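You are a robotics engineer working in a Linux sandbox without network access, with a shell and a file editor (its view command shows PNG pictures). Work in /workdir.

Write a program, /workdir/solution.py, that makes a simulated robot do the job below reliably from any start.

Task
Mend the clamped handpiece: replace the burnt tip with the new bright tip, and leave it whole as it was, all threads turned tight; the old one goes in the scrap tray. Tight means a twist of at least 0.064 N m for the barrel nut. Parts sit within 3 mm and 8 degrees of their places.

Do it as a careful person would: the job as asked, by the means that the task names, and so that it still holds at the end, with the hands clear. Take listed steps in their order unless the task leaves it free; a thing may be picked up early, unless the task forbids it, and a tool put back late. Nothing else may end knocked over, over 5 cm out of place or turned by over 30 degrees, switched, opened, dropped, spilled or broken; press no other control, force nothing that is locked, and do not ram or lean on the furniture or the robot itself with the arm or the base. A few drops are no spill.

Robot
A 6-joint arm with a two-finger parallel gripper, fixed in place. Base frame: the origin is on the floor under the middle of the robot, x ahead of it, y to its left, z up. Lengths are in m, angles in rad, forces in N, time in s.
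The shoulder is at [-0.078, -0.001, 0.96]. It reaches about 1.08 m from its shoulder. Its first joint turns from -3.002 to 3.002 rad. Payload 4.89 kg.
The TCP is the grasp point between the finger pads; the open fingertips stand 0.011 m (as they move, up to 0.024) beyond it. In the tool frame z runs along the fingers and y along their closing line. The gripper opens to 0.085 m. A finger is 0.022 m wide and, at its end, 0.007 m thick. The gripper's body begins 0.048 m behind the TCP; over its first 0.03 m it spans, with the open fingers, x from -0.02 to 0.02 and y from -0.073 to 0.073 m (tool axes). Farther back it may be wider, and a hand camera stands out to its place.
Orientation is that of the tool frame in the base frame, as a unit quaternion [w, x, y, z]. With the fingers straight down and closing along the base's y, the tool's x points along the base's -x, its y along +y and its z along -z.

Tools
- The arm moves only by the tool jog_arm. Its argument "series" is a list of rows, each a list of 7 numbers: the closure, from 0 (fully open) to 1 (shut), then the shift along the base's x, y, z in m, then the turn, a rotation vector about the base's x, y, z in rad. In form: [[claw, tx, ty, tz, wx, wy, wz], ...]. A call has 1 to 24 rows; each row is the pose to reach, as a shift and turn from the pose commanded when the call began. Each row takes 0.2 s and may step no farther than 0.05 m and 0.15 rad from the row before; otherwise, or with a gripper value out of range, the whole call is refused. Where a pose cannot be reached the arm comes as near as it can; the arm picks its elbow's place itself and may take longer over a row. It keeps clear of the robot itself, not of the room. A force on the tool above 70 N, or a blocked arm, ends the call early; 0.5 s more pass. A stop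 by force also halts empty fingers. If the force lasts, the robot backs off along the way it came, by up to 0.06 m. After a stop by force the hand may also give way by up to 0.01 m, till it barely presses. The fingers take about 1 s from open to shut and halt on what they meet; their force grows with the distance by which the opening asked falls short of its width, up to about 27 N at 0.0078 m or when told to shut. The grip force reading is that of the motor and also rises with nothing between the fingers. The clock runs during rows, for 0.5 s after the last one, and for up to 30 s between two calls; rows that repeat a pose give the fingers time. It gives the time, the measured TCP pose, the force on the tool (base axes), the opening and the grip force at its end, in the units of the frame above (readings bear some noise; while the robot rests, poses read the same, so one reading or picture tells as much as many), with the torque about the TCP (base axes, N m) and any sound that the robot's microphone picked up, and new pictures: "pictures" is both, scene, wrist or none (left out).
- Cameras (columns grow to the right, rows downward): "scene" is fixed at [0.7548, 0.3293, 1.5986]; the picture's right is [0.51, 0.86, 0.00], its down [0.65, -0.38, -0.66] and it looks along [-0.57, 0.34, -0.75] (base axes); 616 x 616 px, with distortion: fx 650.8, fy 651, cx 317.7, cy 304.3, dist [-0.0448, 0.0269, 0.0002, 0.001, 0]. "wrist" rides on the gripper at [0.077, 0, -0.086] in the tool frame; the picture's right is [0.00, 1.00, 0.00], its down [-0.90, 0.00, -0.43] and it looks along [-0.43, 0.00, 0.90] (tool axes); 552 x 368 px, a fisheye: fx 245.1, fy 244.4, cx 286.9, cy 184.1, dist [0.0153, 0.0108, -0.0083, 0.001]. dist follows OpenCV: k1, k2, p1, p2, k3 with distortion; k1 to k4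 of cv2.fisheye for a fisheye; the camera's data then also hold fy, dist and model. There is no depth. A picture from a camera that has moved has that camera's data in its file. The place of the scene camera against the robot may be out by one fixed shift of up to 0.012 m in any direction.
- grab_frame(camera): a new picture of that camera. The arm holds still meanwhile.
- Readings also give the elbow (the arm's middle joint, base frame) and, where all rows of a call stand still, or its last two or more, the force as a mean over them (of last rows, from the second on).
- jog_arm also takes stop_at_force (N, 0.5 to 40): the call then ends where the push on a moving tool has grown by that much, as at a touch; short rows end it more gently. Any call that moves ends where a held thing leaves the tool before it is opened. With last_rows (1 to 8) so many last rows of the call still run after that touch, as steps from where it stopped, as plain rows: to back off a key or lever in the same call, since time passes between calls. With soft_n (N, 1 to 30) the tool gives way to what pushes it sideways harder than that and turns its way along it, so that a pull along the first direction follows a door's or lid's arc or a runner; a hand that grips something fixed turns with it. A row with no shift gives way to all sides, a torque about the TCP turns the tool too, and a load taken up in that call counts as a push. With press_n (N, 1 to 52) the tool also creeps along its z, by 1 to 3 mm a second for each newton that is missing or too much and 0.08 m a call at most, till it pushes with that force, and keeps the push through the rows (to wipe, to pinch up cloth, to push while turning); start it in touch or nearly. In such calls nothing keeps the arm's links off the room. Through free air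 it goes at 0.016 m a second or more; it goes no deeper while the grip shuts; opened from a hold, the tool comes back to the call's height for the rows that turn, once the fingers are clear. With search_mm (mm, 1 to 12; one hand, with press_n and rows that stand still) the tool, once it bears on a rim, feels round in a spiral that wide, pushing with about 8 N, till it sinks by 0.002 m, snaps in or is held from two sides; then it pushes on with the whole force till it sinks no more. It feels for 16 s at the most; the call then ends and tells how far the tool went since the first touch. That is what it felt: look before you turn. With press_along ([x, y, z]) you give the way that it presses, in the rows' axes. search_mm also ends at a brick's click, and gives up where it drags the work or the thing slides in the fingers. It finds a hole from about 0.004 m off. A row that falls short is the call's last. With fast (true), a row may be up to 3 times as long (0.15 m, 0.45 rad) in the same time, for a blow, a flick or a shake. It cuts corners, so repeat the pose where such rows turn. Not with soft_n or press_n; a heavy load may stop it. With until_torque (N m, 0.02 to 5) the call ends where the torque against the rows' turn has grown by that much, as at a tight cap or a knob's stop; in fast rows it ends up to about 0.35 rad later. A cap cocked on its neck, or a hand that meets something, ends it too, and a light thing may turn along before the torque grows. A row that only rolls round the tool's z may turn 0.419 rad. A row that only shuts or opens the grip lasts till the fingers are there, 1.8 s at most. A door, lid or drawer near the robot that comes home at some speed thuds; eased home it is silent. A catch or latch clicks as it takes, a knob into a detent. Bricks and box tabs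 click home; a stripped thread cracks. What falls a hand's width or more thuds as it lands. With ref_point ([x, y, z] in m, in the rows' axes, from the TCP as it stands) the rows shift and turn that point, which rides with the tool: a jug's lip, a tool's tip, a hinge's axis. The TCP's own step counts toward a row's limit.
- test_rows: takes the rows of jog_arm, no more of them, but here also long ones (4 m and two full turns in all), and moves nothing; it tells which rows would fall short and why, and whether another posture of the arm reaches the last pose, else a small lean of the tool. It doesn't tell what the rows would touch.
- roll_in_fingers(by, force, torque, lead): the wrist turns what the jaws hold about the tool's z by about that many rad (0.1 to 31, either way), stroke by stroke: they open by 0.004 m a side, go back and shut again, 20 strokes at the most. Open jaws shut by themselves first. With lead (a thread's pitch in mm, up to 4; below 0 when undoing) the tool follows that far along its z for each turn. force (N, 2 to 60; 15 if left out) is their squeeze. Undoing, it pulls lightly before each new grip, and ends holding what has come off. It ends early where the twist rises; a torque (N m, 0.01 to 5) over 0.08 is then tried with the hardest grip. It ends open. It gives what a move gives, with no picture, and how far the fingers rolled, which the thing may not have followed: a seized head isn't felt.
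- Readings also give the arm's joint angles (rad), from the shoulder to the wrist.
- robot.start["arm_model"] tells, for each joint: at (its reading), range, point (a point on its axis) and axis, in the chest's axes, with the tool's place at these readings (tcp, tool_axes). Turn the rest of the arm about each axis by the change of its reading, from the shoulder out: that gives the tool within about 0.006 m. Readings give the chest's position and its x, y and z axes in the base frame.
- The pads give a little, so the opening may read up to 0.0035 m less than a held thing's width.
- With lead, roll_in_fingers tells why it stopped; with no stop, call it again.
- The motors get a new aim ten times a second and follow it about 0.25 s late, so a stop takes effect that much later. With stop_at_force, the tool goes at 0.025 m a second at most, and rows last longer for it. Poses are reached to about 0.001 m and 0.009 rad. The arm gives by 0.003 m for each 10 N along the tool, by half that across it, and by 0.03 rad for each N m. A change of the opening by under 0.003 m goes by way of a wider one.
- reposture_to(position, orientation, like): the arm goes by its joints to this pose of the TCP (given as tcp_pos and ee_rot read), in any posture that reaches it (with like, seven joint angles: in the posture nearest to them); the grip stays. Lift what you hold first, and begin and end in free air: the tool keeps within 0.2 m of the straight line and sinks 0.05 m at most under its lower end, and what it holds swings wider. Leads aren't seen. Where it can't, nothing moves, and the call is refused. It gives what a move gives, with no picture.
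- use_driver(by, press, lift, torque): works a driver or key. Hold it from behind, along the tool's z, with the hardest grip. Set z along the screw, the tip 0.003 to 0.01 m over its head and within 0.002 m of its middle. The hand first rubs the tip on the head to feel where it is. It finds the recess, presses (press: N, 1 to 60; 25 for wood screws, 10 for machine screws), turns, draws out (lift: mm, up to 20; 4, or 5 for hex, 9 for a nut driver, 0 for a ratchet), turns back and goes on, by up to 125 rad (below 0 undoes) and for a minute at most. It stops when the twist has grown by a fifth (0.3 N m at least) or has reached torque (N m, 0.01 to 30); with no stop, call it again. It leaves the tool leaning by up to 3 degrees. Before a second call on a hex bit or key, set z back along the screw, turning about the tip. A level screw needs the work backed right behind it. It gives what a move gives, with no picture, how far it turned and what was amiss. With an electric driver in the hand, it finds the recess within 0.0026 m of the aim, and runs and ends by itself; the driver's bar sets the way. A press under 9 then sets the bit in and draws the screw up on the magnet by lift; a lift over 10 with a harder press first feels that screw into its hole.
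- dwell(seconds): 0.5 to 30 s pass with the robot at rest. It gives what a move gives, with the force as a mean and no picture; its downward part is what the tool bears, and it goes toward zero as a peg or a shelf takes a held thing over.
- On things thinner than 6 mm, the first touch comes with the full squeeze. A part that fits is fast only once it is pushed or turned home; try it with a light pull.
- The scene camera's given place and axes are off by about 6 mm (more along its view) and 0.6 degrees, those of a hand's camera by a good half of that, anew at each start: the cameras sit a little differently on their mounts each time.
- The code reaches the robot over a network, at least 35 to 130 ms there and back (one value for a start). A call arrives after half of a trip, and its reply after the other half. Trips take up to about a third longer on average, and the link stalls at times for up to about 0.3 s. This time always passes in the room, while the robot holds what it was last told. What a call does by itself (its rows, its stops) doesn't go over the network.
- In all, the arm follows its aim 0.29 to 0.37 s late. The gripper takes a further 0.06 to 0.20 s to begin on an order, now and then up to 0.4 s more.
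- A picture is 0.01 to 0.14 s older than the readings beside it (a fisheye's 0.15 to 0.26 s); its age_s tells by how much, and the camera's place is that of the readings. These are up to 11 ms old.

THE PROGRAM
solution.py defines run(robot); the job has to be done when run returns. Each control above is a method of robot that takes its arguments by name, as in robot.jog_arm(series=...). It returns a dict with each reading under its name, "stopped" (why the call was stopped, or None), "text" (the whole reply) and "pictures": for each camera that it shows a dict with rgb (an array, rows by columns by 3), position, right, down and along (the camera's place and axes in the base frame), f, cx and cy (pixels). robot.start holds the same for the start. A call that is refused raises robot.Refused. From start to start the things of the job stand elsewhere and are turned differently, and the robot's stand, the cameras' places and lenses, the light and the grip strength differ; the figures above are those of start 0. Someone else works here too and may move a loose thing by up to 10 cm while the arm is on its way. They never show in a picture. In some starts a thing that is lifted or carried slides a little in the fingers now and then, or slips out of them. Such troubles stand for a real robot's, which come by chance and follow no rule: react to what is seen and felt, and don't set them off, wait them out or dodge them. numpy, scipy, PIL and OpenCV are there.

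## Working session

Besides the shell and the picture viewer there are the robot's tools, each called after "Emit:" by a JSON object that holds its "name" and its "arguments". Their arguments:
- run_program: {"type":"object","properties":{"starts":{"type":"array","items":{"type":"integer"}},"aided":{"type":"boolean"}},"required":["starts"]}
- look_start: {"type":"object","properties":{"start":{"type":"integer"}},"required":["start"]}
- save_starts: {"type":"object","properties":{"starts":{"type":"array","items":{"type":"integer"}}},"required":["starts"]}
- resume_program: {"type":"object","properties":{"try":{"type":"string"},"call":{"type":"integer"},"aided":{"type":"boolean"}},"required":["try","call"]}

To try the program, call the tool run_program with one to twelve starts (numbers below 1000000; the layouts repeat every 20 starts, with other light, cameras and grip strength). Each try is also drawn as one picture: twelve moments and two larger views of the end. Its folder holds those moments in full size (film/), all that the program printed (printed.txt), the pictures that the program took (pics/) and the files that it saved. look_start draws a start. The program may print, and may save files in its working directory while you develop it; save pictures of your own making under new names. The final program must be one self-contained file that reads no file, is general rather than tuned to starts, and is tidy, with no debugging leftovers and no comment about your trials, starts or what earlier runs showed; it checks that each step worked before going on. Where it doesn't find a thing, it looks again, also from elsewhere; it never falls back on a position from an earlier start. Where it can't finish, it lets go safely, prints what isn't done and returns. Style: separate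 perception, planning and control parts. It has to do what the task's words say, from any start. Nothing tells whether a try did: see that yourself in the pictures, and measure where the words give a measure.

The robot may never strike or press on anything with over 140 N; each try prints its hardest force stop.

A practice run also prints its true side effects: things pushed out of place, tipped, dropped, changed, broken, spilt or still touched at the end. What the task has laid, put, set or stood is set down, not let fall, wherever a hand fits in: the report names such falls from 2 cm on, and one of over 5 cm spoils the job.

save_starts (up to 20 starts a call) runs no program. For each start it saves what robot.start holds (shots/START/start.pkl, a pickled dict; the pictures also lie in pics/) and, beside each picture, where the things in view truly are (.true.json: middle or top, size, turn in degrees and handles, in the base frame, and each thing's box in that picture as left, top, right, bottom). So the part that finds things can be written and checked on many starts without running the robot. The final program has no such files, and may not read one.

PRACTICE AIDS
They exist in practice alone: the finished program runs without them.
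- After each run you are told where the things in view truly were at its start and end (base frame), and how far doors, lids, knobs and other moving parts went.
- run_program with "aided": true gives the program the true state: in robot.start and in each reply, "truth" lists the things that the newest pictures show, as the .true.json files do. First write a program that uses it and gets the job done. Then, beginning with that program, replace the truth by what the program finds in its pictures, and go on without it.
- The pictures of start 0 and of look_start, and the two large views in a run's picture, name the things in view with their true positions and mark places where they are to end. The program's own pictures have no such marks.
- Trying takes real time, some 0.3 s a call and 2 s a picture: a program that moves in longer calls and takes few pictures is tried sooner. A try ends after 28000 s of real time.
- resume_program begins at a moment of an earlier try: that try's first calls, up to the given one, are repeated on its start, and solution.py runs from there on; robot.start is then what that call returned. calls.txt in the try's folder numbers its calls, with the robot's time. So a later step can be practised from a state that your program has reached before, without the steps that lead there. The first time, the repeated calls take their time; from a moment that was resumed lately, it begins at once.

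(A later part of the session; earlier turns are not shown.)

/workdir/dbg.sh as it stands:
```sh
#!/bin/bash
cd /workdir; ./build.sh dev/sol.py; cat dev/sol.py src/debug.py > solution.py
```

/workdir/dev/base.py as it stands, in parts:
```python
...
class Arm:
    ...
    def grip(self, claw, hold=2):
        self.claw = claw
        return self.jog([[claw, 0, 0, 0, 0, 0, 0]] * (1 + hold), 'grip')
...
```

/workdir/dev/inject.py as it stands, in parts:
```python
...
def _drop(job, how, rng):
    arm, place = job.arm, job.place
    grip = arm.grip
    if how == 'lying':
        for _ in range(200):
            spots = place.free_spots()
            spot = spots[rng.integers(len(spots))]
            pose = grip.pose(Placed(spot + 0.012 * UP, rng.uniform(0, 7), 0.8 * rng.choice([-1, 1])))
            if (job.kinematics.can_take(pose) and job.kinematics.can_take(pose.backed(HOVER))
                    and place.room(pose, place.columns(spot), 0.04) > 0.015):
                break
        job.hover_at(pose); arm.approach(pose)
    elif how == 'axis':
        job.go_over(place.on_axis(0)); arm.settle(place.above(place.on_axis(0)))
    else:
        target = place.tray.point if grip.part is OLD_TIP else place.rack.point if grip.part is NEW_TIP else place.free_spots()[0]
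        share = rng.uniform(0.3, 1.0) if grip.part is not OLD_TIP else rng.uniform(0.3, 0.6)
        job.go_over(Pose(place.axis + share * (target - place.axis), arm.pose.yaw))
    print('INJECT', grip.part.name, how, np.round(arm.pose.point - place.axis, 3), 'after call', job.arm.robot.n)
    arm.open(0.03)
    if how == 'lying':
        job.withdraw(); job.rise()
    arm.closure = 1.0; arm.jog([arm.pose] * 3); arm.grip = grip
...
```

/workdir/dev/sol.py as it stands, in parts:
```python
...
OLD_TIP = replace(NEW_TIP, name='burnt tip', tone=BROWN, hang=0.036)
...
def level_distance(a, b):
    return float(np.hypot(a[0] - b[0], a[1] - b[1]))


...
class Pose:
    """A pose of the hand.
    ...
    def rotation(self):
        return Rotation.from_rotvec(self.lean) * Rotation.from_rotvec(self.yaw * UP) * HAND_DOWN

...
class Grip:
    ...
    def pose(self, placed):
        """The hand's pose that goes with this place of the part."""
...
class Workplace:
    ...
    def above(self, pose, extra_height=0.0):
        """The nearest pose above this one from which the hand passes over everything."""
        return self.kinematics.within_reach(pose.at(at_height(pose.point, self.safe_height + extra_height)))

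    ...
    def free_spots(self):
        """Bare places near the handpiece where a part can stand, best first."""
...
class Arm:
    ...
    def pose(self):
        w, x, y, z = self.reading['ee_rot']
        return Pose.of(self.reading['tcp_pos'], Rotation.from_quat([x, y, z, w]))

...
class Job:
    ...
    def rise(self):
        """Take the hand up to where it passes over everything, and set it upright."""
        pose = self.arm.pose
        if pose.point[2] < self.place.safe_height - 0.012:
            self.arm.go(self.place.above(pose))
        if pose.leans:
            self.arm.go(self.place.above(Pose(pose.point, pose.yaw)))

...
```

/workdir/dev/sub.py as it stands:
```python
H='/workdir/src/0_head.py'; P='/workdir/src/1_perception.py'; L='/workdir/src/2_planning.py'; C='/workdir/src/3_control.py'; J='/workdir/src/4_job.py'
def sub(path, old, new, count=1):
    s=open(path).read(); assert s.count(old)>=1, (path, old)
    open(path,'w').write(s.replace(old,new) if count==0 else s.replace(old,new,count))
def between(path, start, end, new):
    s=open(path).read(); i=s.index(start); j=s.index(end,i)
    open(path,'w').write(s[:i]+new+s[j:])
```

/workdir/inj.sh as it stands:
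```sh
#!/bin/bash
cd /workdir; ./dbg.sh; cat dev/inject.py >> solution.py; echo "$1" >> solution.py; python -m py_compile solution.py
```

```bash
cd /workdir && python - <<'E'
import sys; sys.path.insert(0,'dev')
from sub import *
sub('dev/inject.py',"    elif how == 'axis':",'''    elif how == 'moving':
        job.rise()
        near_axis = level_distance(arm.pose.point, place.axis) < 0.02
        target = (place.tray.point if grip.part is OLD_TIP else place.free_spots()[0]) if near_axis else place.axis
        path = job.kinematics.path(arm.pose, place.above(Pose(target, arm.pose.yaw + rng.uniform(-0.7, 0.7))), 0.03)
        now = arm.pose; k = rng.integers(0, max(1, len(path) - 1))
        path += [path[-1]] * 3
        rows = [[1.0 if i < k else 0.6, *(q.point - now.point), *(q.rotation * now.rotation.inv()).as_rotvec()] for i, q in enumerate(path)]
        arm.reading = arm.robot.jog_arm(series=np.array(rows).tolist())
    elif how == 'axis':''')
E
./inj.sh "_hook('lay_in_tray', {'burnt tip': 'moving'}); _hook('thread_on', {'bright tip': 'moving'}); _hook('put_aside', {'barrel nut': 'moving'})"
```

```text
(no output)
```

Emit:
{"name": "run_program", "arguments": {"starts": [20,21,23,24,26,28,31,33,36,39], "aided": true}}

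```text
start 20: the program ran to its end; ended at 521 s after 209 calls; force stops 0; side effects: it old was dropped, not set down; picture: runs/034_start20/film.png
truly, at the start (base frame, m): bright tip middle [0.438, 0.602, 0.79], turned 58.0 degrees; barrel nut middle [0.41, 0.679, 0.913], turned 45.0 degrees; burnt tip middle [0.41, 0.679, 0.931], turned 45.0 degrees; scrap top [0.538, 0.646, 0.764], turned 114.0 degrees
truly, at the end (base frame, m): bright tip middle [0.426, 0.64, 0.781], turned 48.0 degrees; barrel nut middle [0.312, 0.668, 0.787], turned 127.0 degrees; burnt tip middle [0.462, 0.668, 0.781], turned -17.0 degrees; scrap top [0.538, 0.646, 0.764], turned 114.0 degrees; charger plug middle [0.286, 0.774, 0.802], turned -135.0 degrees; scrap tray middle [0.538, 0.646, 0.769], turned 114.0 degrees; tip rack middle [0.426, 0.584, 0.77], turned 58.0 degrees; dead board middle [0.396, 0.849, 0.761], turned -129.0 degrees; donor board middle [0.445, 0.898, 0.761], turned -132.0 degrees; charger cord middle [0.304, 0.945, 0.78]; white usb-a plug middle [0.415, 0.982, 0.764], turned -162.0 degrees
INJECT barrel nut moving [-0.112 -0.016  0.278] after call 37
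Note: the barrel nut slipped out of the fingers.
INJECT burnt tip moving [ 0.126 -0.033  0.278] after call 65
Note: the burnt tip slipped out of the fingers.
INJECT bright tip moving [-0.001  0.001  0.279] after call 156
Note: the bright tip slipped out of the fingers.
Stopped: the bright tip could not be found and picked up.
Not done: bringing the burnt tip, which got lost, to the tray; fitting the bright tip; screwing the barrel nut tight.

start 21: the program ran to its end; ended at 588 s after 253 calls; force stops 0; side effects: none; picture: runs/034_start21/film.png
truly, at the start (base frame, m): bright tip middle [0.53, 0.111, 0.79], turned 7.0 degrees; barrel nut middle [0.57, 0.19, 0.913], turned 0.0 degrees; scrap top [0.615, 0.064, 0.764], turned 133.0 degrees
truly, at the end (base frame, m): bright tip middle [0.514, 0.139, 0.763], turned 130.0 degrees; barrel nut middle [0.687, 0.143, 0.787], turned 83.0 degrees; burnt tip middle [0.613, 0.059, 0.767], turned -45.0 degrees; scrap top [0.615, 0.063, 0.764], turned 133.0 degrees; charger plug middle [0.55, 0.345, 0.802], turned 180.0 degrees; dead board middle [0.68, 0.32, 0.761], turned -174.0 degrees; donor board middle [0.75, 0.32, 0.761], turned -177.0 degrees; scrap tray middle [0.615, 0.063, 0.769], turned 133.0 degrees; phone cell middle [0.86, 0.31, 0.763], turned 176.0 degrees; tip rack middle [0.51, 0.11, 0.77], turned 7.0 degrees; white usb-a plug middle [0.788, 0.4, 0.764], turned 153.0 degrees; charger cord middle [0.683, 0.453, 0.78]; cleaning rag middle [0.824, 0.452, 0.764]; wire offcut middle [0.873, 0.455, 0.764], turned -180.0 degrees
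INJECT barrel nut moving [ 0.146 -0.064  0.276] after call 41
Note: the barrel nut slipped out of the fingers.
INJECT burnt tip moving [ 0.044 -0.125  0.276] after call 69
Note: the burnt tip slipped out of the fingers.
INJECT bright tip moving [-0.001 -0.001  0.278] after call 160
Note: the bright tip slipped out of the fingers.
Stopped: the bright tip could not be found and picked up.
Not done: fitting the bright tip; screwing the barrel nut tight.

start 23: the program ran to its end; ended at 291 s after 69 calls; force stops 0; side effects: none; picture: runs/034_start23/film.png
truly, at the start (base frame, m): bright tip middle [0.551, -0.496, 0.79], turned -52.0 degrees; barrel nut middle [0.608, -0.339, 0.913], turned -45.0 degrees; burnt tip middle [0.608, -0.339, 0.931], turned -45.0 degrees; scrap top [0.612, -0.424, 0.764], turned 120.0 degrees
truly, at the end (base frame, m): bright tip middle [0.551, -0.496, 0.79], turned -52.0 degrees; barrel nut middle [0.49, -0.362, 0.787], turned 25.0 degrees; burnt tip middle [0.608, -0.339, 0.931], turned -52.0 degrees; scrap top [0.612, -0.424, 0.764], turned 120.0 degrees; scrap tray middle [0.612, -0.424, 0.769], turned 120.0 degrees; dead board middle [0.778, -0.325, 0.761], turned 141.0 degrees; charger plug middle [0.704, -0.216, 0.802], turned 135.0 degrees; donor board middle [0.827, -0.375, 0.761], turned 138.0 degrees; tip rack middle [0.538, -0.479, 0.77], turned -52.0 degrees; phone cell middle [0.898, -0.46, 0.763], turned 131.0 degrees; white usb-a plug middle [0.911, -0.345, 0.764], turned 108.0 degrees; charger cord middle [0.875, -0.233, 0.78]; phone cell middle [0.951, -0.506, 0.763], turned 131.0 degrees; cleaning rag middle [0.973, -0.334, 0.764]; wire offcut middle [1.01, -0.366, 0.764],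 turned 135.0 degrees
Stopped: the rows must be a list of 1 to 24 entries.
Not done: taking the barrel nut off; scrapping the burnt tip; fitting the bright tip; screwing the barrel nut tight.

start 24: the program ran to its end; ended at 643 s after 290 calls; force stops 0; side effects: none; picture: runs/034_start24/film.png
truly, at the start (base frame, m): bright tip middle [0.26, -0.606, 0.79], turned -77.0 degrees; barrel nut middle [0.39, -0.57, 0.913], turned -90.0 degrees; burnt tip middle [0.39, -0.57, 0.931], turned -90.0 degrees; scrap top [0.385, -0.649, 0.764], turned 108.0 degrees; charger plug middle [0.545, -0.55, 0.802], turned 90.0 degrees; tip rack middle [0.255, -0.585, 0.77], turned -77.0 degrees; scrap tray middle [0.385, -0.649, 0.769], turned 108.0 degrees
truly, at the end (base frame, m): barrel nut middle [0.29, -0.549, 0.767], turned -178.0 degrees; burnt tip middle [0.43, -0.686, 0.763], turned -137.0 degrees; scrap top [0.385, -0.649, 0.764], turned 108.0 degrees; scrap tray middle [0.385, -0.649, 0.769], turned 108.0 degrees; charger plug middle [0.545, -0.55, 0.802], turned 90.0 degrees; dead board middle [0.52, -0.68, 0.761], turned 96.0 degrees; donor board middle [0.52, -0.75, 0.761], turned 93.0 degrees; phone cell middle [0.51, -0.86, 0.763], turned 86.0 degrees; white usb-a plug middle [0.601, -0.788, 0.764], turned 64.0 degrees; charger cord middle [0.654, -0.683, 0.78]; tip rack middle [0.255, -0.585, 0.77], turned -77.0 degrees; phone cell middle [0.515, -0.93, 0.763], turned 86.0 degrees; cleaning rag middle [0.652, -0.824, 0.764]
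INJECT barrel nut moving [-0.089  0.069  0.277] after call 45
Note: the barrel nut slipped out of the fingers.
INJECT burnt tip moving [-0.005 -0.079  0.277] after call 79
Note: the burnt tip slipped out of the fingers.
INJECT bright tip moving [-0.002  0.001  0.279] after call 243
Note: the bright tip slipped out of the fingers.
Stopped: the bright tip could not be found and picked up.
Not done: bringing the burnt tip, which got lost, to the tray; fitting the bright tip; screwing the barrel nut tight.

start 26: the program ran to its end; ended at 477 s after 178 calls; force stops 0; side effects: it old was dropped, not set down; picture: runs/034_start26/film.png
truly, at the start (base frame, m): bright tip middle [0.648, 0.181, 0.79], turned 33.0 degrees; barrel nut middle [0.57, 0.24, 0.913], turned 0.0 degrees; burnt tip middle [0.57, 0.24, 0.931], turned 0.0 degrees; scrap top [0.655, 0.278, 0.764], turned 18.0 degrees; tip rack middle [0.629, 0.169, 0.77], turned 33.0 degrees; scrap tray middle [0.655, 0.278, 0.769], turned 18.0 degrees; charger plug middle [0.55, 0.395, 0.802], turned 180.0 degrees
truly, at the end (base frame, m): bright tip middle [0.617, 0.208, 0.781], turned 1.0 degrees; barrel nut middle [0.532, 0.184, 0.787], turned 144.0 degrees; burnt tip middle [0.655, 0.261, 0.767], turned 139.0 degrees; scrap top [0.655, 0.278, 0.764], turned 18.0 degrees; scrap tray middle [0.655, 0.278, 0.769], turned 18.0 degrees; charger plug middle [0.55, 0.395, 0.802], turned 180.0 degrees; dead board middle [0.68, 0.37, 0.761], turned -174.0 degrees; tip rack middle [0.629, 0.169, 0.77], turned 33.0 degrees; donor board middle [0.75, 0.37, 0.761], turned -177.0 degrees; phone cell middle [0.86, 0.36, 0.763], turned 176.0 degrees; white usb-a plug middle [0.788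, 0.45, 0.764], turned 153.0 degrees; charger cord middle [0.683, 0.503, 0.78]; phone cell middle [0.93, 0.365, 0.763], turned 176.0 degrees; cleaning rag middle [0.824, 0.502, 0.764]
INJECT barrel nut moving [-0.071 -0.095  0.277] after call 37
Note: the barrel nut slipped out of the fingers.
INJECT burnt tip moving [0.084 0.038 0.277] after call 70
Note: the burnt tip slipped out of the fingers.
INJECT bright tip moving [0.001 0.001 0.277] after call 96
Note: the bright tip slipped out of the fingers.
Stopped: the bright tip could not be found and picked up.
Not done: fitting the bright tip; screwing the barrel nut tight.

start 28: the program ran to its end; ended at 581 s after 248 calls; force stops 0; side effects: none; picture: runs/034_start28/film.png
truly, at the start (base frame, m): bright tip middle [0.592, 0.084, 0.79], turned -11.0 degrees; barrel nut middle [0.62, 0.24, 0.913], turned 0.0 degrees; burnt tip middle [0.62, 0.24, 0.931], turned 0.0 degrees; scrap top [0.697, 0.146, 0.764], turned 147.0 degrees
truly, at the end (base frame, m): bright tip middle [0.62, 0.24, 0.931], turned -86.0 degrees; barrel nut middle [0.67, 0.249, 0.787], turned 55.0 degrees; burnt tip middle [0.695, 0.142, 0.767], turned 149.0 degrees; scrap top [0.697, 0.146, 0.764], turned 147.0 degrees; charger plug middle [0.6, 0.395, 0.802], turned 180.0 degrees; dead board middle [0.73, 0.37, 0.761], turned -174.0 degrees; donor board middle [0.8, 0.37, 0.761], turned -177.0 degrees; scrap tray middle [0.697, 0.146, 0.769], turned 147.0 degrees; phone cell middle [0.91, 0.36, 0.763], turned 176.0 degrees; white usb-a plug middle [0.838, 0.45, 0.764], turned 153.0 degrees; charger cord middle [0.733, 0.503, 0.78]; tip rack middle [0.57, 0.088, 0.77], turned -11.0 degrees; phone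 cell middle [0.98, 0.365, 0.763], turned 176.0 degrees; cleaning rag middle [0.874, 0.502, 0.764]
INJECT barrel nut moving [0.17  0.027 0.277] after call 39
Note: the barrel nut slipped out of the fingers.
INJECT burnt tip moving [ 0.076 -0.093  0.277] after call 70
Note: the burnt tip slipped out of the fingers.
INJECT bright tip moving [0.001 0.001 0.277] after call 142
Note: the bright tip slipped out of the fingers.
Stopped: the barrel nut could not be found and picked up.
Not done: screwing the barrel nut tight.

start 31: the program ran to its end; ended at 844 s after 238 calls; force stops 0; side effects: it old was dropped, not set down; picture: runs/034_start31/film.png
truly, at the start (base frame, m): bright tip middle [0.539, 0.019, 0.79], turned 31.0 degrees; barrel nut middle [0.57, 0.14, 0.913], turned 0.0 degrees; burnt tip middle [0.57, 0.14, 0.931], turned 0.0 degrees; scrap top [0.653, 0.184, 0.764], turned -31.0 degrees
truly, at the end (base frame, m): bright tip middle [0.57, 0.14, 0.931], turned -155.0 degrees; barrel nut middle [0.57, 0.14, 0.913], turned -47.0 degrees; burnt tip middle [0.635, 0.173, 0.785], turned -52.0 degrees; scrap top [0.653, 0.184, 0.764], turned -31.0 degrees; charger plug middle [0.55, 0.295, 0.802], turned 180.0 degrees; scrap tray middle [0.653, 0.184, 0.769], turned -31.0 degrees; tip rack middle [0.519, 0.007, 0.77], turned 31.0 degrees; dead board middle [0.68, 0.27, 0.761], turned -174.0 degrees; donor board middle [0.75, 0.27, 0.761], turned -177.0 degrees; charger cord middle [0.683, 0.404, 0.78]; white usb-a plug middle [0.788, 0.351, 0.764], turned 153.0 degrees; phone cell middle [0.86, 0.26, 0.763], turned 176.0 degrees
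INJECT barrel nut moving [ 0.086 -0.082  0.277] after call 40
Note: the barrel nut slipped out of the fingers.
INJECT burnt tip moving [0.083 0.044 0.278] after call 67
Note: the burnt tip slipped out of the fingers.
INJECT bright tip moving [ 0.002 -0.002  0.278] after call 102
Note: the bright tip slipped out of the fingers.
Done: the bright tip is fitted, the nut is tight and the burnt tip is in the tray.

start 33: the program ran to its end; ended at 732 s after 203 calls; force stops 0; side effects: it old was dropped, not set down; picture: runs/034_start33/film.png
truly, at the start (base frame, m): bright tip middle [0.735, 0.135, 0.79], turned -37.0 degrees; barrel nut middle [0.77, 0.24, 0.913], turned 0.0 degrees; burnt tip middle [0.77, 0.24, 0.931], turned 0.0 degrees; scrap top [0.855, 0.16, 0.764], turned 0.0 degrees
truly, at the end (base frame, m): bright tip middle [0.77, 0.24, 0.931], turned 33.0 degrees; barrel nut middle [0.77, 0.24, 0.913], turned -159.0 degrees; burnt tip middle [0.835, 0.184, 0.785], turned -45.0 degrees; scrap top [0.855, 0.16, 0.764], turned 0.0 degrees; charger plug middle [0.75, 0.395, 0.802], turned 180.0 degrees; tip rack middle [0.717, 0.149, 0.77], turned -37.0 degrees; scrap tray middle [0.855, 0.16, 0.769], turned 0.0 degrees; dead board middle [0.88, 0.37, 0.761], turned -174.0 degrees; donor board middle [0.95, 0.37, 0.761], turned -177.0 degrees; charger cord middle [0.883, 0.503, 0.78]; white usb-a plug middle [0.988, 0.45, 0.764], turned 153.0 degrees; phone cell middle [1.06, 0.36, 0.763], turned 176.0 degrees
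INJECT barrel nut moving [0.082 0.061 0.277] after call 37
Note: the barrel nut slipped out of the fingers.
INJECT burnt tip moving [ 0.085 -0.08   0.278] after call 69
Note: the burnt tip slipped out of the fingers.
INJECT bright tip moving [ 0.002 -0.001  0.279] after call 95
Note: the bright tip slipped out of the fingers.
Done: the bright tip is fitted, the nut is tight and the burnt tip is in the tray.

start 36: the program ran to its end; ended at 298 s after 70 calls; force stops 0; side effects: none; picture: runs/034_start36/film.png
truly, at the start (base frame, m): bright tip middle [0.639, 0.065, 0.79], turned -12.0 degrees; barrel nut middle [0.67, 0.19, 0.913], turned 0.0 degrees; burnt tip middle [0.67, 0.19, 0.931], turned 0.0 degrees; scrap top [0.73, 0.071, 0.764], turned -130.0 degrees
truly, at the end (base frame, m): bright tip middle [0.639, 0.065, 0.79], turned -12.0 degrees; barrel nut middle [0.822, 0.131, 0.787], turned 119.0 degrees; burnt tip middle [0.67, 0.19, 0.931], turned 1.0 degrees; scrap top [0.73, 0.071, 0.764], turned -130.0 degrees; charger plug middle [0.65, 0.345, 0.802], turned 180.0 degrees; dead board middle [0.78, 0.32, 0.761], turned -174.0 degrees; donor board middle [0.85, 0.32, 0.761], turned -177.0 degrees; scrap tray middle [0.73, 0.071, 0.769], turned -130.0 degrees; phone cell middle [0.96, 0.31, 0.763], turned 176.0 degrees; white usb-a plug middle [0.888, 0.4, 0.764], turned 153.0 degrees; tip rack middle [0.617, 0.069, 0.77], turned -12.0 degrees; charger cord middle [0.783, 0.453, 0.78]; phone cell middle [1.03, 0.315, 0.763], turned 176.0 degrees; cleaning rag middle [0.924, 0.452, 0.764]; wire offcut middle [0.973, 0.455, 0.764], turned -180.0 degrees
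Stopped: the rows must be a list of 1 to 24 entries.
Not done: taking the barrel nut off; scrapping the burnt tip; fitting the bright tip; screwing the barrel nut tight.

start 39: the program ran to its end; ended at 510 s after 187 calls; force stops 0; side effects: it old was dropped, not set down; picture: runs/034_start39/film.png
truly, at the start (base frame, m): bright tip middle [0.678, 0.136, 0.79], turned -1.0 degrees; barrel nut middle [0.72, 0.24, 0.913], turned 0.0 degrees; burnt tip middle [0.72, 0.24, 0.931], turned 0.0 degrees; scrap top [0.757, 0.14, 0.764], turned 27.0 degrees
truly, at the end (base frame, m): bright tip middle [0.72, 0.24, 0.931], turned 152.0 degrees; barrel nut middle [0.779, 0.222, 0.787], turned 111.0 degrees; burnt tip middle [0.753, 0.112, 0.774], turned 79.0 degrees; scrap top [0.757, 0.14, 0.764], turned 27.0 degrees; charger plug middle [0.7, 0.395, 0.802], turned 180.0 degrees; dead board middle [0.83, 0.37, 0.761], turned -174.0 degrees; donor board middle [0.9, 0.37, 0.761], turned -177.0 degrees; scrap tray middle [0.757, 0.14, 0.769], turned 27.0 degrees; phone cell middle [1.01, 0.36, 0.763], turned 176.0 degrees; white usb-a plug middle [0.938, 0.451, 0.764], turned 153.0 degrees; charger cord middle [0.833, 0.504, 0.78]; tip rack middle [0.652, 0.138, 0.77], turned 2.0 degrees; phone cell middle [1.08, 0.365, 0.763], turned 176.0 degrees; cleaning rag middle [0.974, 0.502, 0.764]
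INJECT barrel nut moving [ 0.146 -0.063  0.278] after call 37
Note: the barrel nut slipped out of the fingers.
INJECT burnt tip moving [ 0.036 -0.099  0.277] after call 66
Note: the burnt tip slipped out of the fingers.
INJECT bright tip moving [-0.002  0.     0.28 ] after call 91
Note: the bright tip slipped out of the fingers.
Stopped: the barrel nut could not be found and picked up.
Not done: screwing the barrel nut tight.
```

```bash
cd /workdir; ls; wc -l src/*.py; cat build.sh; cat src/0_head.py
```

```text
__pycache__
build.sh
dbg.sh
dev
inj.sh
pics
runs
shots
solution.py
src
src_v1
start0
  106 src/0_head.py
  483 src/1_perception.py
  397 src/2_planning.py
  132 src/3_control.py
  420 src/4_job.py
   56 src/debug.py
 1594 total
#!/bin/bash
cd /workdir; cat src/[0-9]_*.py > ${1:-solution.py}
"""Change the tip of a clamped soldering handpiece.

The barrel nut is unscrewed and stood on the bench, the burnt tip is laid in the scrap tray,
the bright tip is pushed on the heater, and the nut is screwed back and tightened. A part that
slips out of the fingers is looked for and taken up again.

Parts of this file: the dimensions of the things, perception (pictures to places), planning
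(places to poses), control (poses to motions), and the job that ties them together.
Lengths are in m, angles in rad, forces in N. Places are in the robot's base frame.
"""
from contextlib import contextmanager
from dataclasses import dataclass, field, replace
from functools import partial
from itertools import product

import cv2
import numpy as np
from scipy import ndimage
from scipy.optimize import least_squares, minimize
from scipy.spatial.transform import Rotation

# ------------------------------------------------------------------------------------------
# Dimensions. Heights are counted from the bench top, whose own height is measured.
# ------------------------------------------------------------------------------------------
USUAL_BENCH_HEIGHT = 0.75       # only aims the first look
SCREW_SPACING = 0.050           # the clamp's four screws form a square about the handpiece
SCREW_HEIGHT = 0.0107
CLAMP_RADIUS = 0.040
CLAMP_HEIGHT = 0.075
HANDLE_RADIUS = 0.013
HANDPIECE_TOP = 0.192
THREAD_PITCH_MM = 0.75
THREAD_LENGTH = 0.0045

RACK_SIZE = (0.076, 0.026)
RACK_HEIGHT = 0.009
PEG_OFFSET = 0.022              # from the rack's middle to either peg

TRAY_SIZE = (0.080, 0.056)
TRAY_HEIGHT = 0.017
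TRAY_FLOOR = 0.004

UP = np.array([0.0, 0.0, 1.0])


@dataclass(frozen=True)
class Part:
    """A round part of the handpiece."""
    name: str
    outline: tuple              # pairs of a distance from its foot and its radius there
    tone: tuple                 # weights of log red, green and blue by which it stands out on the bench
    lying_tilt: float           # of its axis from the upright, when it lies on the bench
    seat: float                 # height of its foot when it has slid down the handpiece
    post_top: float             # height of the top that it is passed over
    hang: float                 # from the TCP down to its foot, when it is held upright
    waist: float                # from its foot to where the fingers' corners take it when it lies

    @property
    def length(self):
        return self.outline[-1][0]

    @property
    def least_width(self):
        """The opening under which the fingers cannot be holding it."""
        return 2 * self.radius(self.waist) - 0.0018

    def radius(self, along=0.0):
        return np.interp(along, *zip(*self.outline))


BRIGHT, BROWN = (0.5, 0.5, 0.5), (2.0, 0.0, -2.7)
NUT_COLLAR = 0.013              # length of the nut's knurled collar
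NUT = Part('barrel nut', ((0, 0.00875), (NUT_COLLAR, 0.00875), (0.017, 0.0046), (0.0535, 0.0046)), tone=BRIGHT,
           lying_tilt=1.675, seat=0.1305, post_top=HANDPIECE_TOP, hang=0.027, waist=0.044)
NEW_TIP = Part('bright tip', ((0, 0.0032), (0.027, 0.0032), (0.029, 0.0023), (0.042, 0.0006)), tone=BRIGHT,
               lying_tilt=np.pi / 2, seat=0.150, post_top=0.175, hang=0.0305, waist=0.022)
OLD_TIP = replace(NEW_TIP, name='burnt tip', tone=BROWN, hang=0.036)


class Unfinished(Exception):
    """The job cannot be carried on."""


def heading(angle):
    """The level unit vector at this angle from the x axis."""
    return np.array([np.cos(angle), np.sin(angle), 0.0])


def bearing(vector):
    """The angle of a vector's level part from the x axis."""
    return float(np.arctan2(vector[1], vector[0]))


def wrapped(angle, period=2 * np.pi):
    """The angle's equivalent that is nearest to zero."""
    return (angle + period / 2) % period - period / 2


def at_height(point, z):
    return np.array([point[0], point[1], z])


def level_distance(a, b):
    return float(np.hypot(a[0] - b[0], a[1] - b[1]))
```

```bash
cd /workdir; cat src/2_planning.py
```

```text
# ------------------------------------------------------------------------------------------
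# Planning
# ------------------------------------------------------------------------------------------
HAND_DOWN = Rotation.from_rotvec([np.pi, 0, 0])
FULL_OPENING = 0.085
FINGER_REACH = 0.024            # from the TCP to the ends of nearly shut fingers
FINGER_WIDTH = 0.022
ARM_RADIUS = 0.055
HOVER = 0.1                     # from where the hand takes a last look, to where it works
NARROW_OPENING = 0.014          # any wider, and the fingers might wedge in the tray
CLUTTER_HEIGHT = 0.06           # assumed of whatever else stands on the bench
ALL_ROUND = np.arange(24) * np.pi / 12
CROSS_ANGLES = (np.pi / 2, 1.2, 0.95)   # between the fingers and a part that is taken up lying


@dataclass
class Pose:
    """A pose of the hand.

    yaw is the heading of the hand camera's side with the fingers straight down; lean is the
    rotation vector that then tips the hand over.
    """
    point: np.ndarray
    yaw: float
    lean: np.ndarray = field(default_factory=lambda: np.zeros(3))

    @property
    def rotation(self):
        return Rotation.from_rotvec(self.lean) * Rotation.from_rotvec(self.yaw * UP) * HAND_DOWN

    @property
    def axis(self):
        """The way the fingers point."""
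        return self.rotation.apply(UP)

    @property
    def leans(self):
        return np.linalg.norm(self.lean) > 0.15

    def at(self, point):
        return Pose(np.asarray(point, float), self.yaw, self.lean)

    def raised(self, height):
        return self.at(self.point + height * UP)

    def backed(self, distance):
        return self.at(self.point - distance * self.axis)

    @staticmethod
    def of(point, rotation):
        turn_axis = np.cross(-UP, rotation.apply(UP))
        tilt = np.arctan2(np.linalg.norm(turn_axis), -rotation.apply(UP)[2])
        lean = turn_axis * tilt / max(np.linalg.norm(turn_axis), 1e-9)
        upright = Rotation.from_rotvec(-lean) * rotation
        return Pose(np.asarray(point, float), bearing(upright.apply([1, 0, 0])), lean)


def lean_toward(direction, tilt):
    """The lean that tips the top of the hand toward a heading."""
    return np.cross(UP, heading(direction)) * tilt


@dataclass(frozen=True)
class Grip:
    """How a part is held: along the fingers (angle 0), or across their ends at an angle.

    With a positive angle, the part's foot is on the hand camera's side.
    """
    part: Part
    angle: float = 0.0

    @property
    def thickness(self):
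        """Of the part, where the fingers bear on it."""
        return 2 * self.part.radius(self.part.waist if self.angle else 0.0)

    @property
    def opening(self):
        """Of the fingers that go about the part."""
        return self.thickness + 0.022

    def pose(self, placed):
        """The hand's pose that goes with this place of the part."""
        lean = lean_toward(placed.yaw, self.angle - placed.tilt)
        if self.angle == 0:
            return Pose(placed.along(self.part.hang), placed.yaw, lean)
        corner = np.array([-np.sign(self.angle) * FINGER_WIDTH / 2, 0, FINGER_REACH])
        to_axis = np.sign(self.angle) * np.array([np.cos(self.angle), 0, -np.sin(self.angle)])
        waist = Pose(placed.along(self.part.waist), placed.yaw, lean)
        return waist.at(waist.point - waist.rotation.apply(corner + (self.thickness / 2 - 0.0005) * to_axis))


class Kinematics:
    """What the arm can reach, and the ways between poses that keep its last joint in range."""

    def __init__(self, start):
        model = start['arm_model']
        points = np.array(model['point']) + start['chest position']
        tcp = np.array(model['tcp']) + start['chest position']
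        lateral, wrist_axis, tool_axis = (np.array(model['axis'][n]) for n in (1, 5, 6))
        self.base = points[0]
        self.side_offset = (points[5] - points[0]) @ lateral
        self.upper_arm, self.forearm = np.linalg.norm(np.cross(points[3:5] - points[[1, 3]], lateral), axis=1)
        self.wrist_offset = (points[5] - points[6]) @ wrist_axis
        self.hand_length = (tcp - points[5]) @ tool_axis
        self.most_pitch = model['range'][4][1] - 0.1
        self.most_roll = model['range'][6][1] - 0.3

    def facing(self, pose):
        """The first joint's angle at a pose."""
        wrist = pose.point - self.hand_length * pose.axis - self.base
        return bearing(wrist) - np.arcsin(min(1.0, self.side_offset / np.hypot(*wrist[:2])))

    def neutral_yaw(self, point):
        """The yaw that has the last joint in the middle of its range."""
        return self.facing(Pose(point, 0.0)) + np.pi

    def inward(self, pose):
        """The second wrist joint's axis; it is the shorter, the nearer the wrist is to locking."""
        return np.cross(heading(self.facing(pose) + np.pi / 2), pose.axis)

    def wrist_point(self, pose):
        """Where the axes of the first two wrist joints meet."""
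        inward = self.inward(pose)
        return pose.point - self.hand_length * pose.axis + self.wrist_offset * inward / np.linalg.norm(inward)

    def wrist(self, pose):
        """The first wrist joint's distance outward and height, from the shoulder."""
        offset = self.wrist_point(pose) - self.base
        return offset @ heading(self.facing(pose)), offset[2]

    def forearm_pitch(self, pose):
        """The forearm's angle from the upright."""
        span = np.hypot(*self.wrist(pose))
        cosine = (span ** 2 + self.forearm ** 2 - self.upper_arm ** 2) / (2 * span * self.forearm)
        return np.arctan2(*self.wrist(pose)) + np.arccos(np.clip(cosine, -1, 1))

    def arm_balls(self, pose):
        """The wrist and the forearm as balls: rows of x, y, z and radius."""
        facing, pitch, wrist = self.facing(pose), self.forearm_pitch(pose), self.wrist_point(pose)
        forearm_end = wrist - self.side_offset * heading(facing + np.pi / 2)
        elbow = forearm_end - self.forearm * (np.sin(pitch) * heading(facing) + np.cos(pitch) * UP)
        centres = np.vstack([np.linspace(pose.point - self.hand_length * pose.axis, wrist, 3),
                             np.linspace(wrist, forearm_end, 4), np.linspace(forearm_end, elbow, 9)])
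        return np.column_stack([centres, np.full(len(centres), ARM_RADIUS)])

    def shortfall(self, pose):
        """How far a pose lies beyond easy reach; negative within it."""
        return np.hypot(*self.wrist(pose)) - (self.upper_arm + self.forearm - 0.012)

    def can_take(self, pose):
        """Whether a pose is within reach and within the ranges of the wrist's joints."""
        sine = np.linalg.norm(self.inward(pose))
        if sine < 0.5 or self.shortfall(pose) > 0:
            return False
        roll = np.arccos(np.clip(pose.rotation.apply([1, 0, 0]) @ self.inward(pose) / sine, -1, 1))
        pitch = self.forearm_pitch(pose) + np.arctan2(pose.axis @ heading(self.facing(pose)), -pose.axis[2])
        return roll < self.most_roll and pitch < self.most_pitch

    def within_reach(self, pose):
        """The pose, drawn toward the robot as far as it takes to reach it."""
        while self.shortfall(pose) > 0 and level_distance(pose.point, self.base) > 0.3:
            pose = pose.at(pose.point - 0.005 * heading(bearing(pose.point - self.base)))
        return pose

    def path(self, start, goal, step):
        """Poses from start to goal, swinging round the robot, at most one step apart."""
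        def coordinates(pose):
            offset = pose.point - self.base
            middle = self.facing(pose) + np.pi
            return np.array([np.hypot(*offset[:2]), bearing(offset), offset[2],
                             middle + wrapped(pose.yaw - middle), *pose.lean])

        a, b = coordinates(start), coordinates(goal)
        length = np.linalg.norm([b[0] - a[0], max(a[0], b[0]) * (b[1] - a[1]), b[2] - a[2]])
        turn = abs(b[3] - a[3]) + np.linalg.norm(b[4:] - a[4:])
        count = max(1, int(np.ceil(max(length / step, turn / 0.13))))
        return [Pose(self.base + c[0] * heading(c[1]) + c[2] * UP, c[3], c[4:])
                for c in np.linspace(a, b, count + 1)[1:]]


def hand_balls(pose, opening):
    """The hand above its fingertips as balls: rows of x, y, z and radius."""
    half = opening / 2
    one_side = [(0, half + 0.003, 0.0, 0.012), (0, half + 0.02, -0.03, 0.018), (0, 0.052, -0.07, 0.024),
                (-0.043, 0.012, -0.1, 0.022)]
    middle = [(0, 0, -0.075, 0.025), (0.055, 0, -0.12, 0.012), (0.083, 0, -0.102, 0.023)]
    body = [(0, 0, -z, 0.043) for z in (0.125, 0.16, 0.2)]
    balls = np.array(one_side + [(x, -y, z, r) for x, y, z, r in one_side] + middle + body)
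    return np.column_stack([pose.point + pose.rotation.apply(balls[:, :3]), balls[:, 3]])


def clearance(balls, columns):
    """The least gap between balls and upright columns, which are rows of x, y, radius and top."""
    beside = np.linalg.norm(balls[:, None, :2] - columns[:, :2], axis=-1) - columns[:, 2]
    above = balls[:, None, 2] - columns[:, 3]
    gaps = np.where(np.maximum(beside, above) > 0, np.hypot(beside.clip(0), above.clip(0)), np.maximum(beside, above))
    return float((gaps - balls[:, 3:]).min(initial=np.inf))


class Workplace:
    """What is known of the bench and the things on it, and the poses that follow from that."""

    def __init__(self, kinematics, clamp, views):
        self.kinematics = kinematics
        self.bench = clamp.point[2] - SCREW_HEIGHT
        self.axis = at_height(clamp.point, self.bench)
        self.safe_height = self.bench + HANDPIECE_TOP + NUT.length + FINGER_REACH + 0.008
        self.map = BenchMap(views, self.axis)
        self.tray = self.rack = None
        self.loose = {}             # the places of the parts that are on the bench or the rack
        self.misses = []            # the points at which a part was seen but not got
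        for view in reversed(views):
            self.tray = self.tray or find_tray(view, self.bench, self.axis, 0.25)
            self.rack = self.rack or find_loaded_rack(view, self.bench, self.axis, 0.25)
        for thing, size in self.oblongs():
            self.map.count_as_bare(thing, size)
        if self.rack is not None:
            self.loose[NEW_TIP] = Placed(peg_feet(self.rack)[0])

    def oblongs(self):
        """The tray and the rack, as far as they have been seen, with their sizes."""
        return [(thing, size) for thing, size in ((self.tray, TRAY_SIZE), (self.rack, RACK_SIZE)) if thing]

    def sight(self, part, view, near, radius):
        """The place of a loose part as a view shows it, which is noted; or None."""
        rack = find_loaded_rack(view, self.bench, near, radius) if part is NEW_TIP else None
        if rack is not None:
            return self.note_on_rack(rack)
        return self.note(part, find_part(view, part, self.map, near, radius, partial(self.covered, part)))

    def follow(self, part, view, placed):
        """The place of a loose part measured anew close to where it was, which is noted; or None."""
        if placed.tilt == 0 and placed.point[2] > self.bench + RACK_HEIGHT / 2:
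            rack = follow_rack(view, self.rack)
            return rack and self.note_on_rack(rack)
        known = partial(self.covered, part)
        return self.note(part, find_part(view, part, self.map, placed.point, 0.015, known, least_overlap=0.33))

    def note_on_rack(self, rack):
        self.rack = rack
        return self.note(NEW_TIP, Placed(peg_feet(rack)[0]))

    def note(self, part, placed):
        if placed is not None:
            self.loose[part] = placed
        return placed

    def note_miss(self, part):
        """Give up a sighting that came to nothing; the second time at one point, for good."""
        point = self.loose.pop(part).along(part.length / 2)
        if any(level_distance(point, earlier) < 0.006 for earlier in self.misses):
            self.map.rule_out(point)
        self.misses.append(point)

    def on_axis(self, height):
        """The upright pose on the handpiece's axis, at a height above the bench."""
        return Pose(self.axis + height * UP, self.kinematics.neutral_yaw(self.axis))

    def above(self, pose, extra_height=0.0):
        """The nearest pose above this one from which the hand passes over everything."""
        return self.kinematics.within_reach(pose.at(at_height(pose.point, self.safe_height + extra_height)))

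    def columns(self, apart_from):
        """The things that the hand has to keep clear of, but for the one at this place."""
        things = [(self.axis, HANDLE_RADIUS, HANDPIECE_TOP), (self.axis, CLAMP_RADIUS, CLAMP_HEIGHT)]
        things += [(placed.point, part.radius(), part.length + RACK_HEIGHT)
                   for part, placed in self.loose.items() if placed.tilt == 0]
        return np.array([(point[0], point[1], radius, self.bench + top) for point, radius, top in things
                         if level_distance(point, apart_from) > 0.025]).reshape(-1, 4)

    def clutter(self):
        """Columns for the broad things on the map, other than those of the job."""
        points = self.map.points[::5, ::5][ndimage.binary_erosion(self.map.cluttered, iterations=3)[::5, ::5]]
        for known in [self.axis] + [thing.point for thing, _ in self.oblongs()]:
            points = points[np.linalg.norm(points[:, :2] - known[:2], axis=1) > 0.055]
        return np.column_stack([points[:, :2], np.full((len(points), 2), [0.005, self.bench + CLUTTER_HEIGHT])])

    def covered(self, apart_from, plan):
        """The cells of a plan in which the known things show, other than one part."""
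        heights = np.linspace(0, HANDPIECE_TOP, 50)
        radii = np.where(heights < CLAMP_HEIGHT - 0.015, CLAMP_RADIUS - 0.005, HANDLE_RADIUS)
        cells = plan.hidden_by(Placed(self.axis).along(heights), radii)
        for part, placed in self.loose.items():
            if part is not apart_from:
                along = np.linspace(0, part.length, 20)
                cells |= plan.hidden_by(placed.along(along), part.radius(along) + 0.002)
        for thing, size in self.oblongs():
            cells |= plan.inside(replace(thing, point=plan.view.on_level(thing.point, self.bench)), size, 0.002)
        return cells

    def way_in(self, pose):
        """Poses on the way from the safe height down to a pose."""
        hover = pose.backed(HOVER)
        return self.kinematics.path(self.above(hover), hover, 0.03) + self.kinematics.path(hover, pose, 0.025)

    def room(self, pose, columns, opening):
        """The least gap that the hand and the arm leave on their way in to a pose."""
        steps = self.way_in(pose)
        arm = np.vstack([self.kinematics.arm_balls(step) for step in steps])
        hand = np.vstack([hand_balls(step, opening) for step in steps])
        over_clutter = arm[:, 2].min() - ARM_RADIUS - (self.bench + CLUTTER_HEIGHT)
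        return min(clearance(arm, columns), clearance(hand, columns), over_clutter)

    def best_option(self, options, yaw_now, opening=None):
        """Of (grip, place of its part, cost) options, the one with most room and least turning.

        Returns the grip and the hand's pose.
        """
        clutter = self.clutter()
        rated = []
        for grip, placed, cost in options:
            pose = grip.pose(placed)
            if not (self.kinematics.can_take(pose) and self.kinematics.can_take(pose.backed(HOVER / 2))):
                continue
            room = self.room(pose, self.columns(placed.point), opening or grip.opening)
            if room > 0.003:
                neutral = self.kinematics.neutral_yaw(pose.point)
                cost += 0.001 * abs(wrapped(pose.yaw - neutral) - wrapped(yaw_now - neutral))
                cost += 0.5 * max(self.kinematics.shortfall(pose.backed(HOVER)), 0)
                cost -= 0.3 * min(clearance(hand_balls(pose, opening or grip.opening), clutter), 0.01)
                rated.append((min(room, 0.025) - cost, grip, pose))
        if not rated:
            raise Unfinished('the hand has no room there')
        return max(rated, key=lambda entry: entry[0])[1:]

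    def grasp(self, part, placed, yaw_now):
        """The grip and the pose in which to take a part that stands or lies."""
        if placed.tilt == 0:
            options = [(Grip(part), replace(placed, yaw=yaw_now + turn), 0.0) for turn in ALL_ROUND]
            return self.best_option(options, yaw_now)
        options = []
        for angle, sign in product(CROSS_ANGLES, (1, -1)):
            grip = Grip(part, sign * angle)
            cost = 0.03 * (np.pi / 2 - angle) + 0.05 * (not self.suits(grip))
            for skew in (0, 0.25, -0.25, 0.5, -0.5):
                turned = Placed(np.zeros(3), placed.yaw + skew + (0 if sign > 0 else np.pi), sign * placed.tilt)
                turned.point = placed.along(part.waist) - turned.along(part.waist)
                options.append((grip, turned, cost + 0.02 * abs(skew)))
        return self.best_option(options, yaw_now)

    def suits(self, grip):
        """Whether a part in this grip can be brought to where it belongs."""
        try:
            return grip.part is OLD_TIP or (grip.angle >= 0 and self.seat_pose(grip) is not None)
        except Unfinished:
            return False

    def bench_pose(self, grip, spot, yaw_now):
        """The pose that stands a held part on a spot, or lays it there to be taken either way round."""
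        if grip.angle == 0:
            places = [Placed(spot, yaw_now + turn) for turn in ALL_ROUND]
        else:
            yaws = self.kinematics.neutral_yaw(spot) + np.array([-0.5, 0.5]) * np.pi
            tilt = np.sign(grip.angle) * grip.part.lying_tilt
            places = [lying_about(spot + grip.part.radius() * UP, grip.part, yaw, tilt) for yaw in yaws]
        return self.best_option([(grip, placed, 0.0) for placed in places], yaw_now)[1]

    def tray_pose(self, grip, yaw_now):
        """The pose that rests a held tip on the tray's floor, tilted to lie down along the tray."""
        options = []
        tilts = [np.sign(grip.angle) * np.pi / 2, grip.angle] if grip.angle else [0.55, -0.55, 0.3, -0.3]
        for tilt, end, skew in product(tilts, (0, np.pi), (0, -0.5, 0.5)):
            floor = at_height(self.tray.point, self.bench + TRAY_FLOOR + grip.part.radius() * abs(np.sin(tilt)))
            placed = lying_about(floor, grip.part, self.tray.yaw + end + skew, tilt)
            options.append((grip, placed, 0.008 * abs(skew) - 0.02 * abs(tilt)))
        return self.best_option(options, yaw_now, NARROW_OPENING)[1]

    def seat_pose(self, grip):
        """The pose that has a held part on its seat on the handpiece."""
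        upright = self.on_axis(grip.part.seat)
        options = [(grip, Placed(upright.point, upright.yaw + turn), 0.02 * abs(turn))
                   for turn in np.linspace(-0.9, 0.9, 7)]
        return self.best_option(options, upright.yaw)[1]

    def free_spots(self):
        """Bare places near the handpiece where a part can stand, best first."""
        points, room = self.map.points[::3, ::3].reshape(-1, 3), self.map.room[::3, ::3].ravel()
        for thing in (self.tray, self.rack, *self.loose.values()):
            if thing is not None:
                room = np.minimum(room, np.linalg.norm(points[:, :2] - thing.point[:2], axis=1) - 0.04)
        distance = np.linalg.norm(points - self.axis, axis=1)
        score = np.where((distance > 0.1) & (room > 0.022), np.minimum(room, 0.07) - 0.25 * distance, -np.inf)
        spots = []
        for index in np.argsort(-score)[:np.isfinite(score).sum()]:
            point = points[index]
            if all(level_distance(point, spot) > 0.04 for spot in spots) and len(spots) < 6:
                if self.kinematics.shortfall(Pose(at_height(point, self.safe_height), 0.0)) < 0:
                    spots.append(point)
        return spots


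def lying_about(middle, part, yaw, tilt):
    """The place of a tilted part that has its middle at a point once it has lain down."""
    return Placed(middle + np.sign(tilt) * (part.length / 2 - 0.002) * heading(yaw), yaw, tilt)
```

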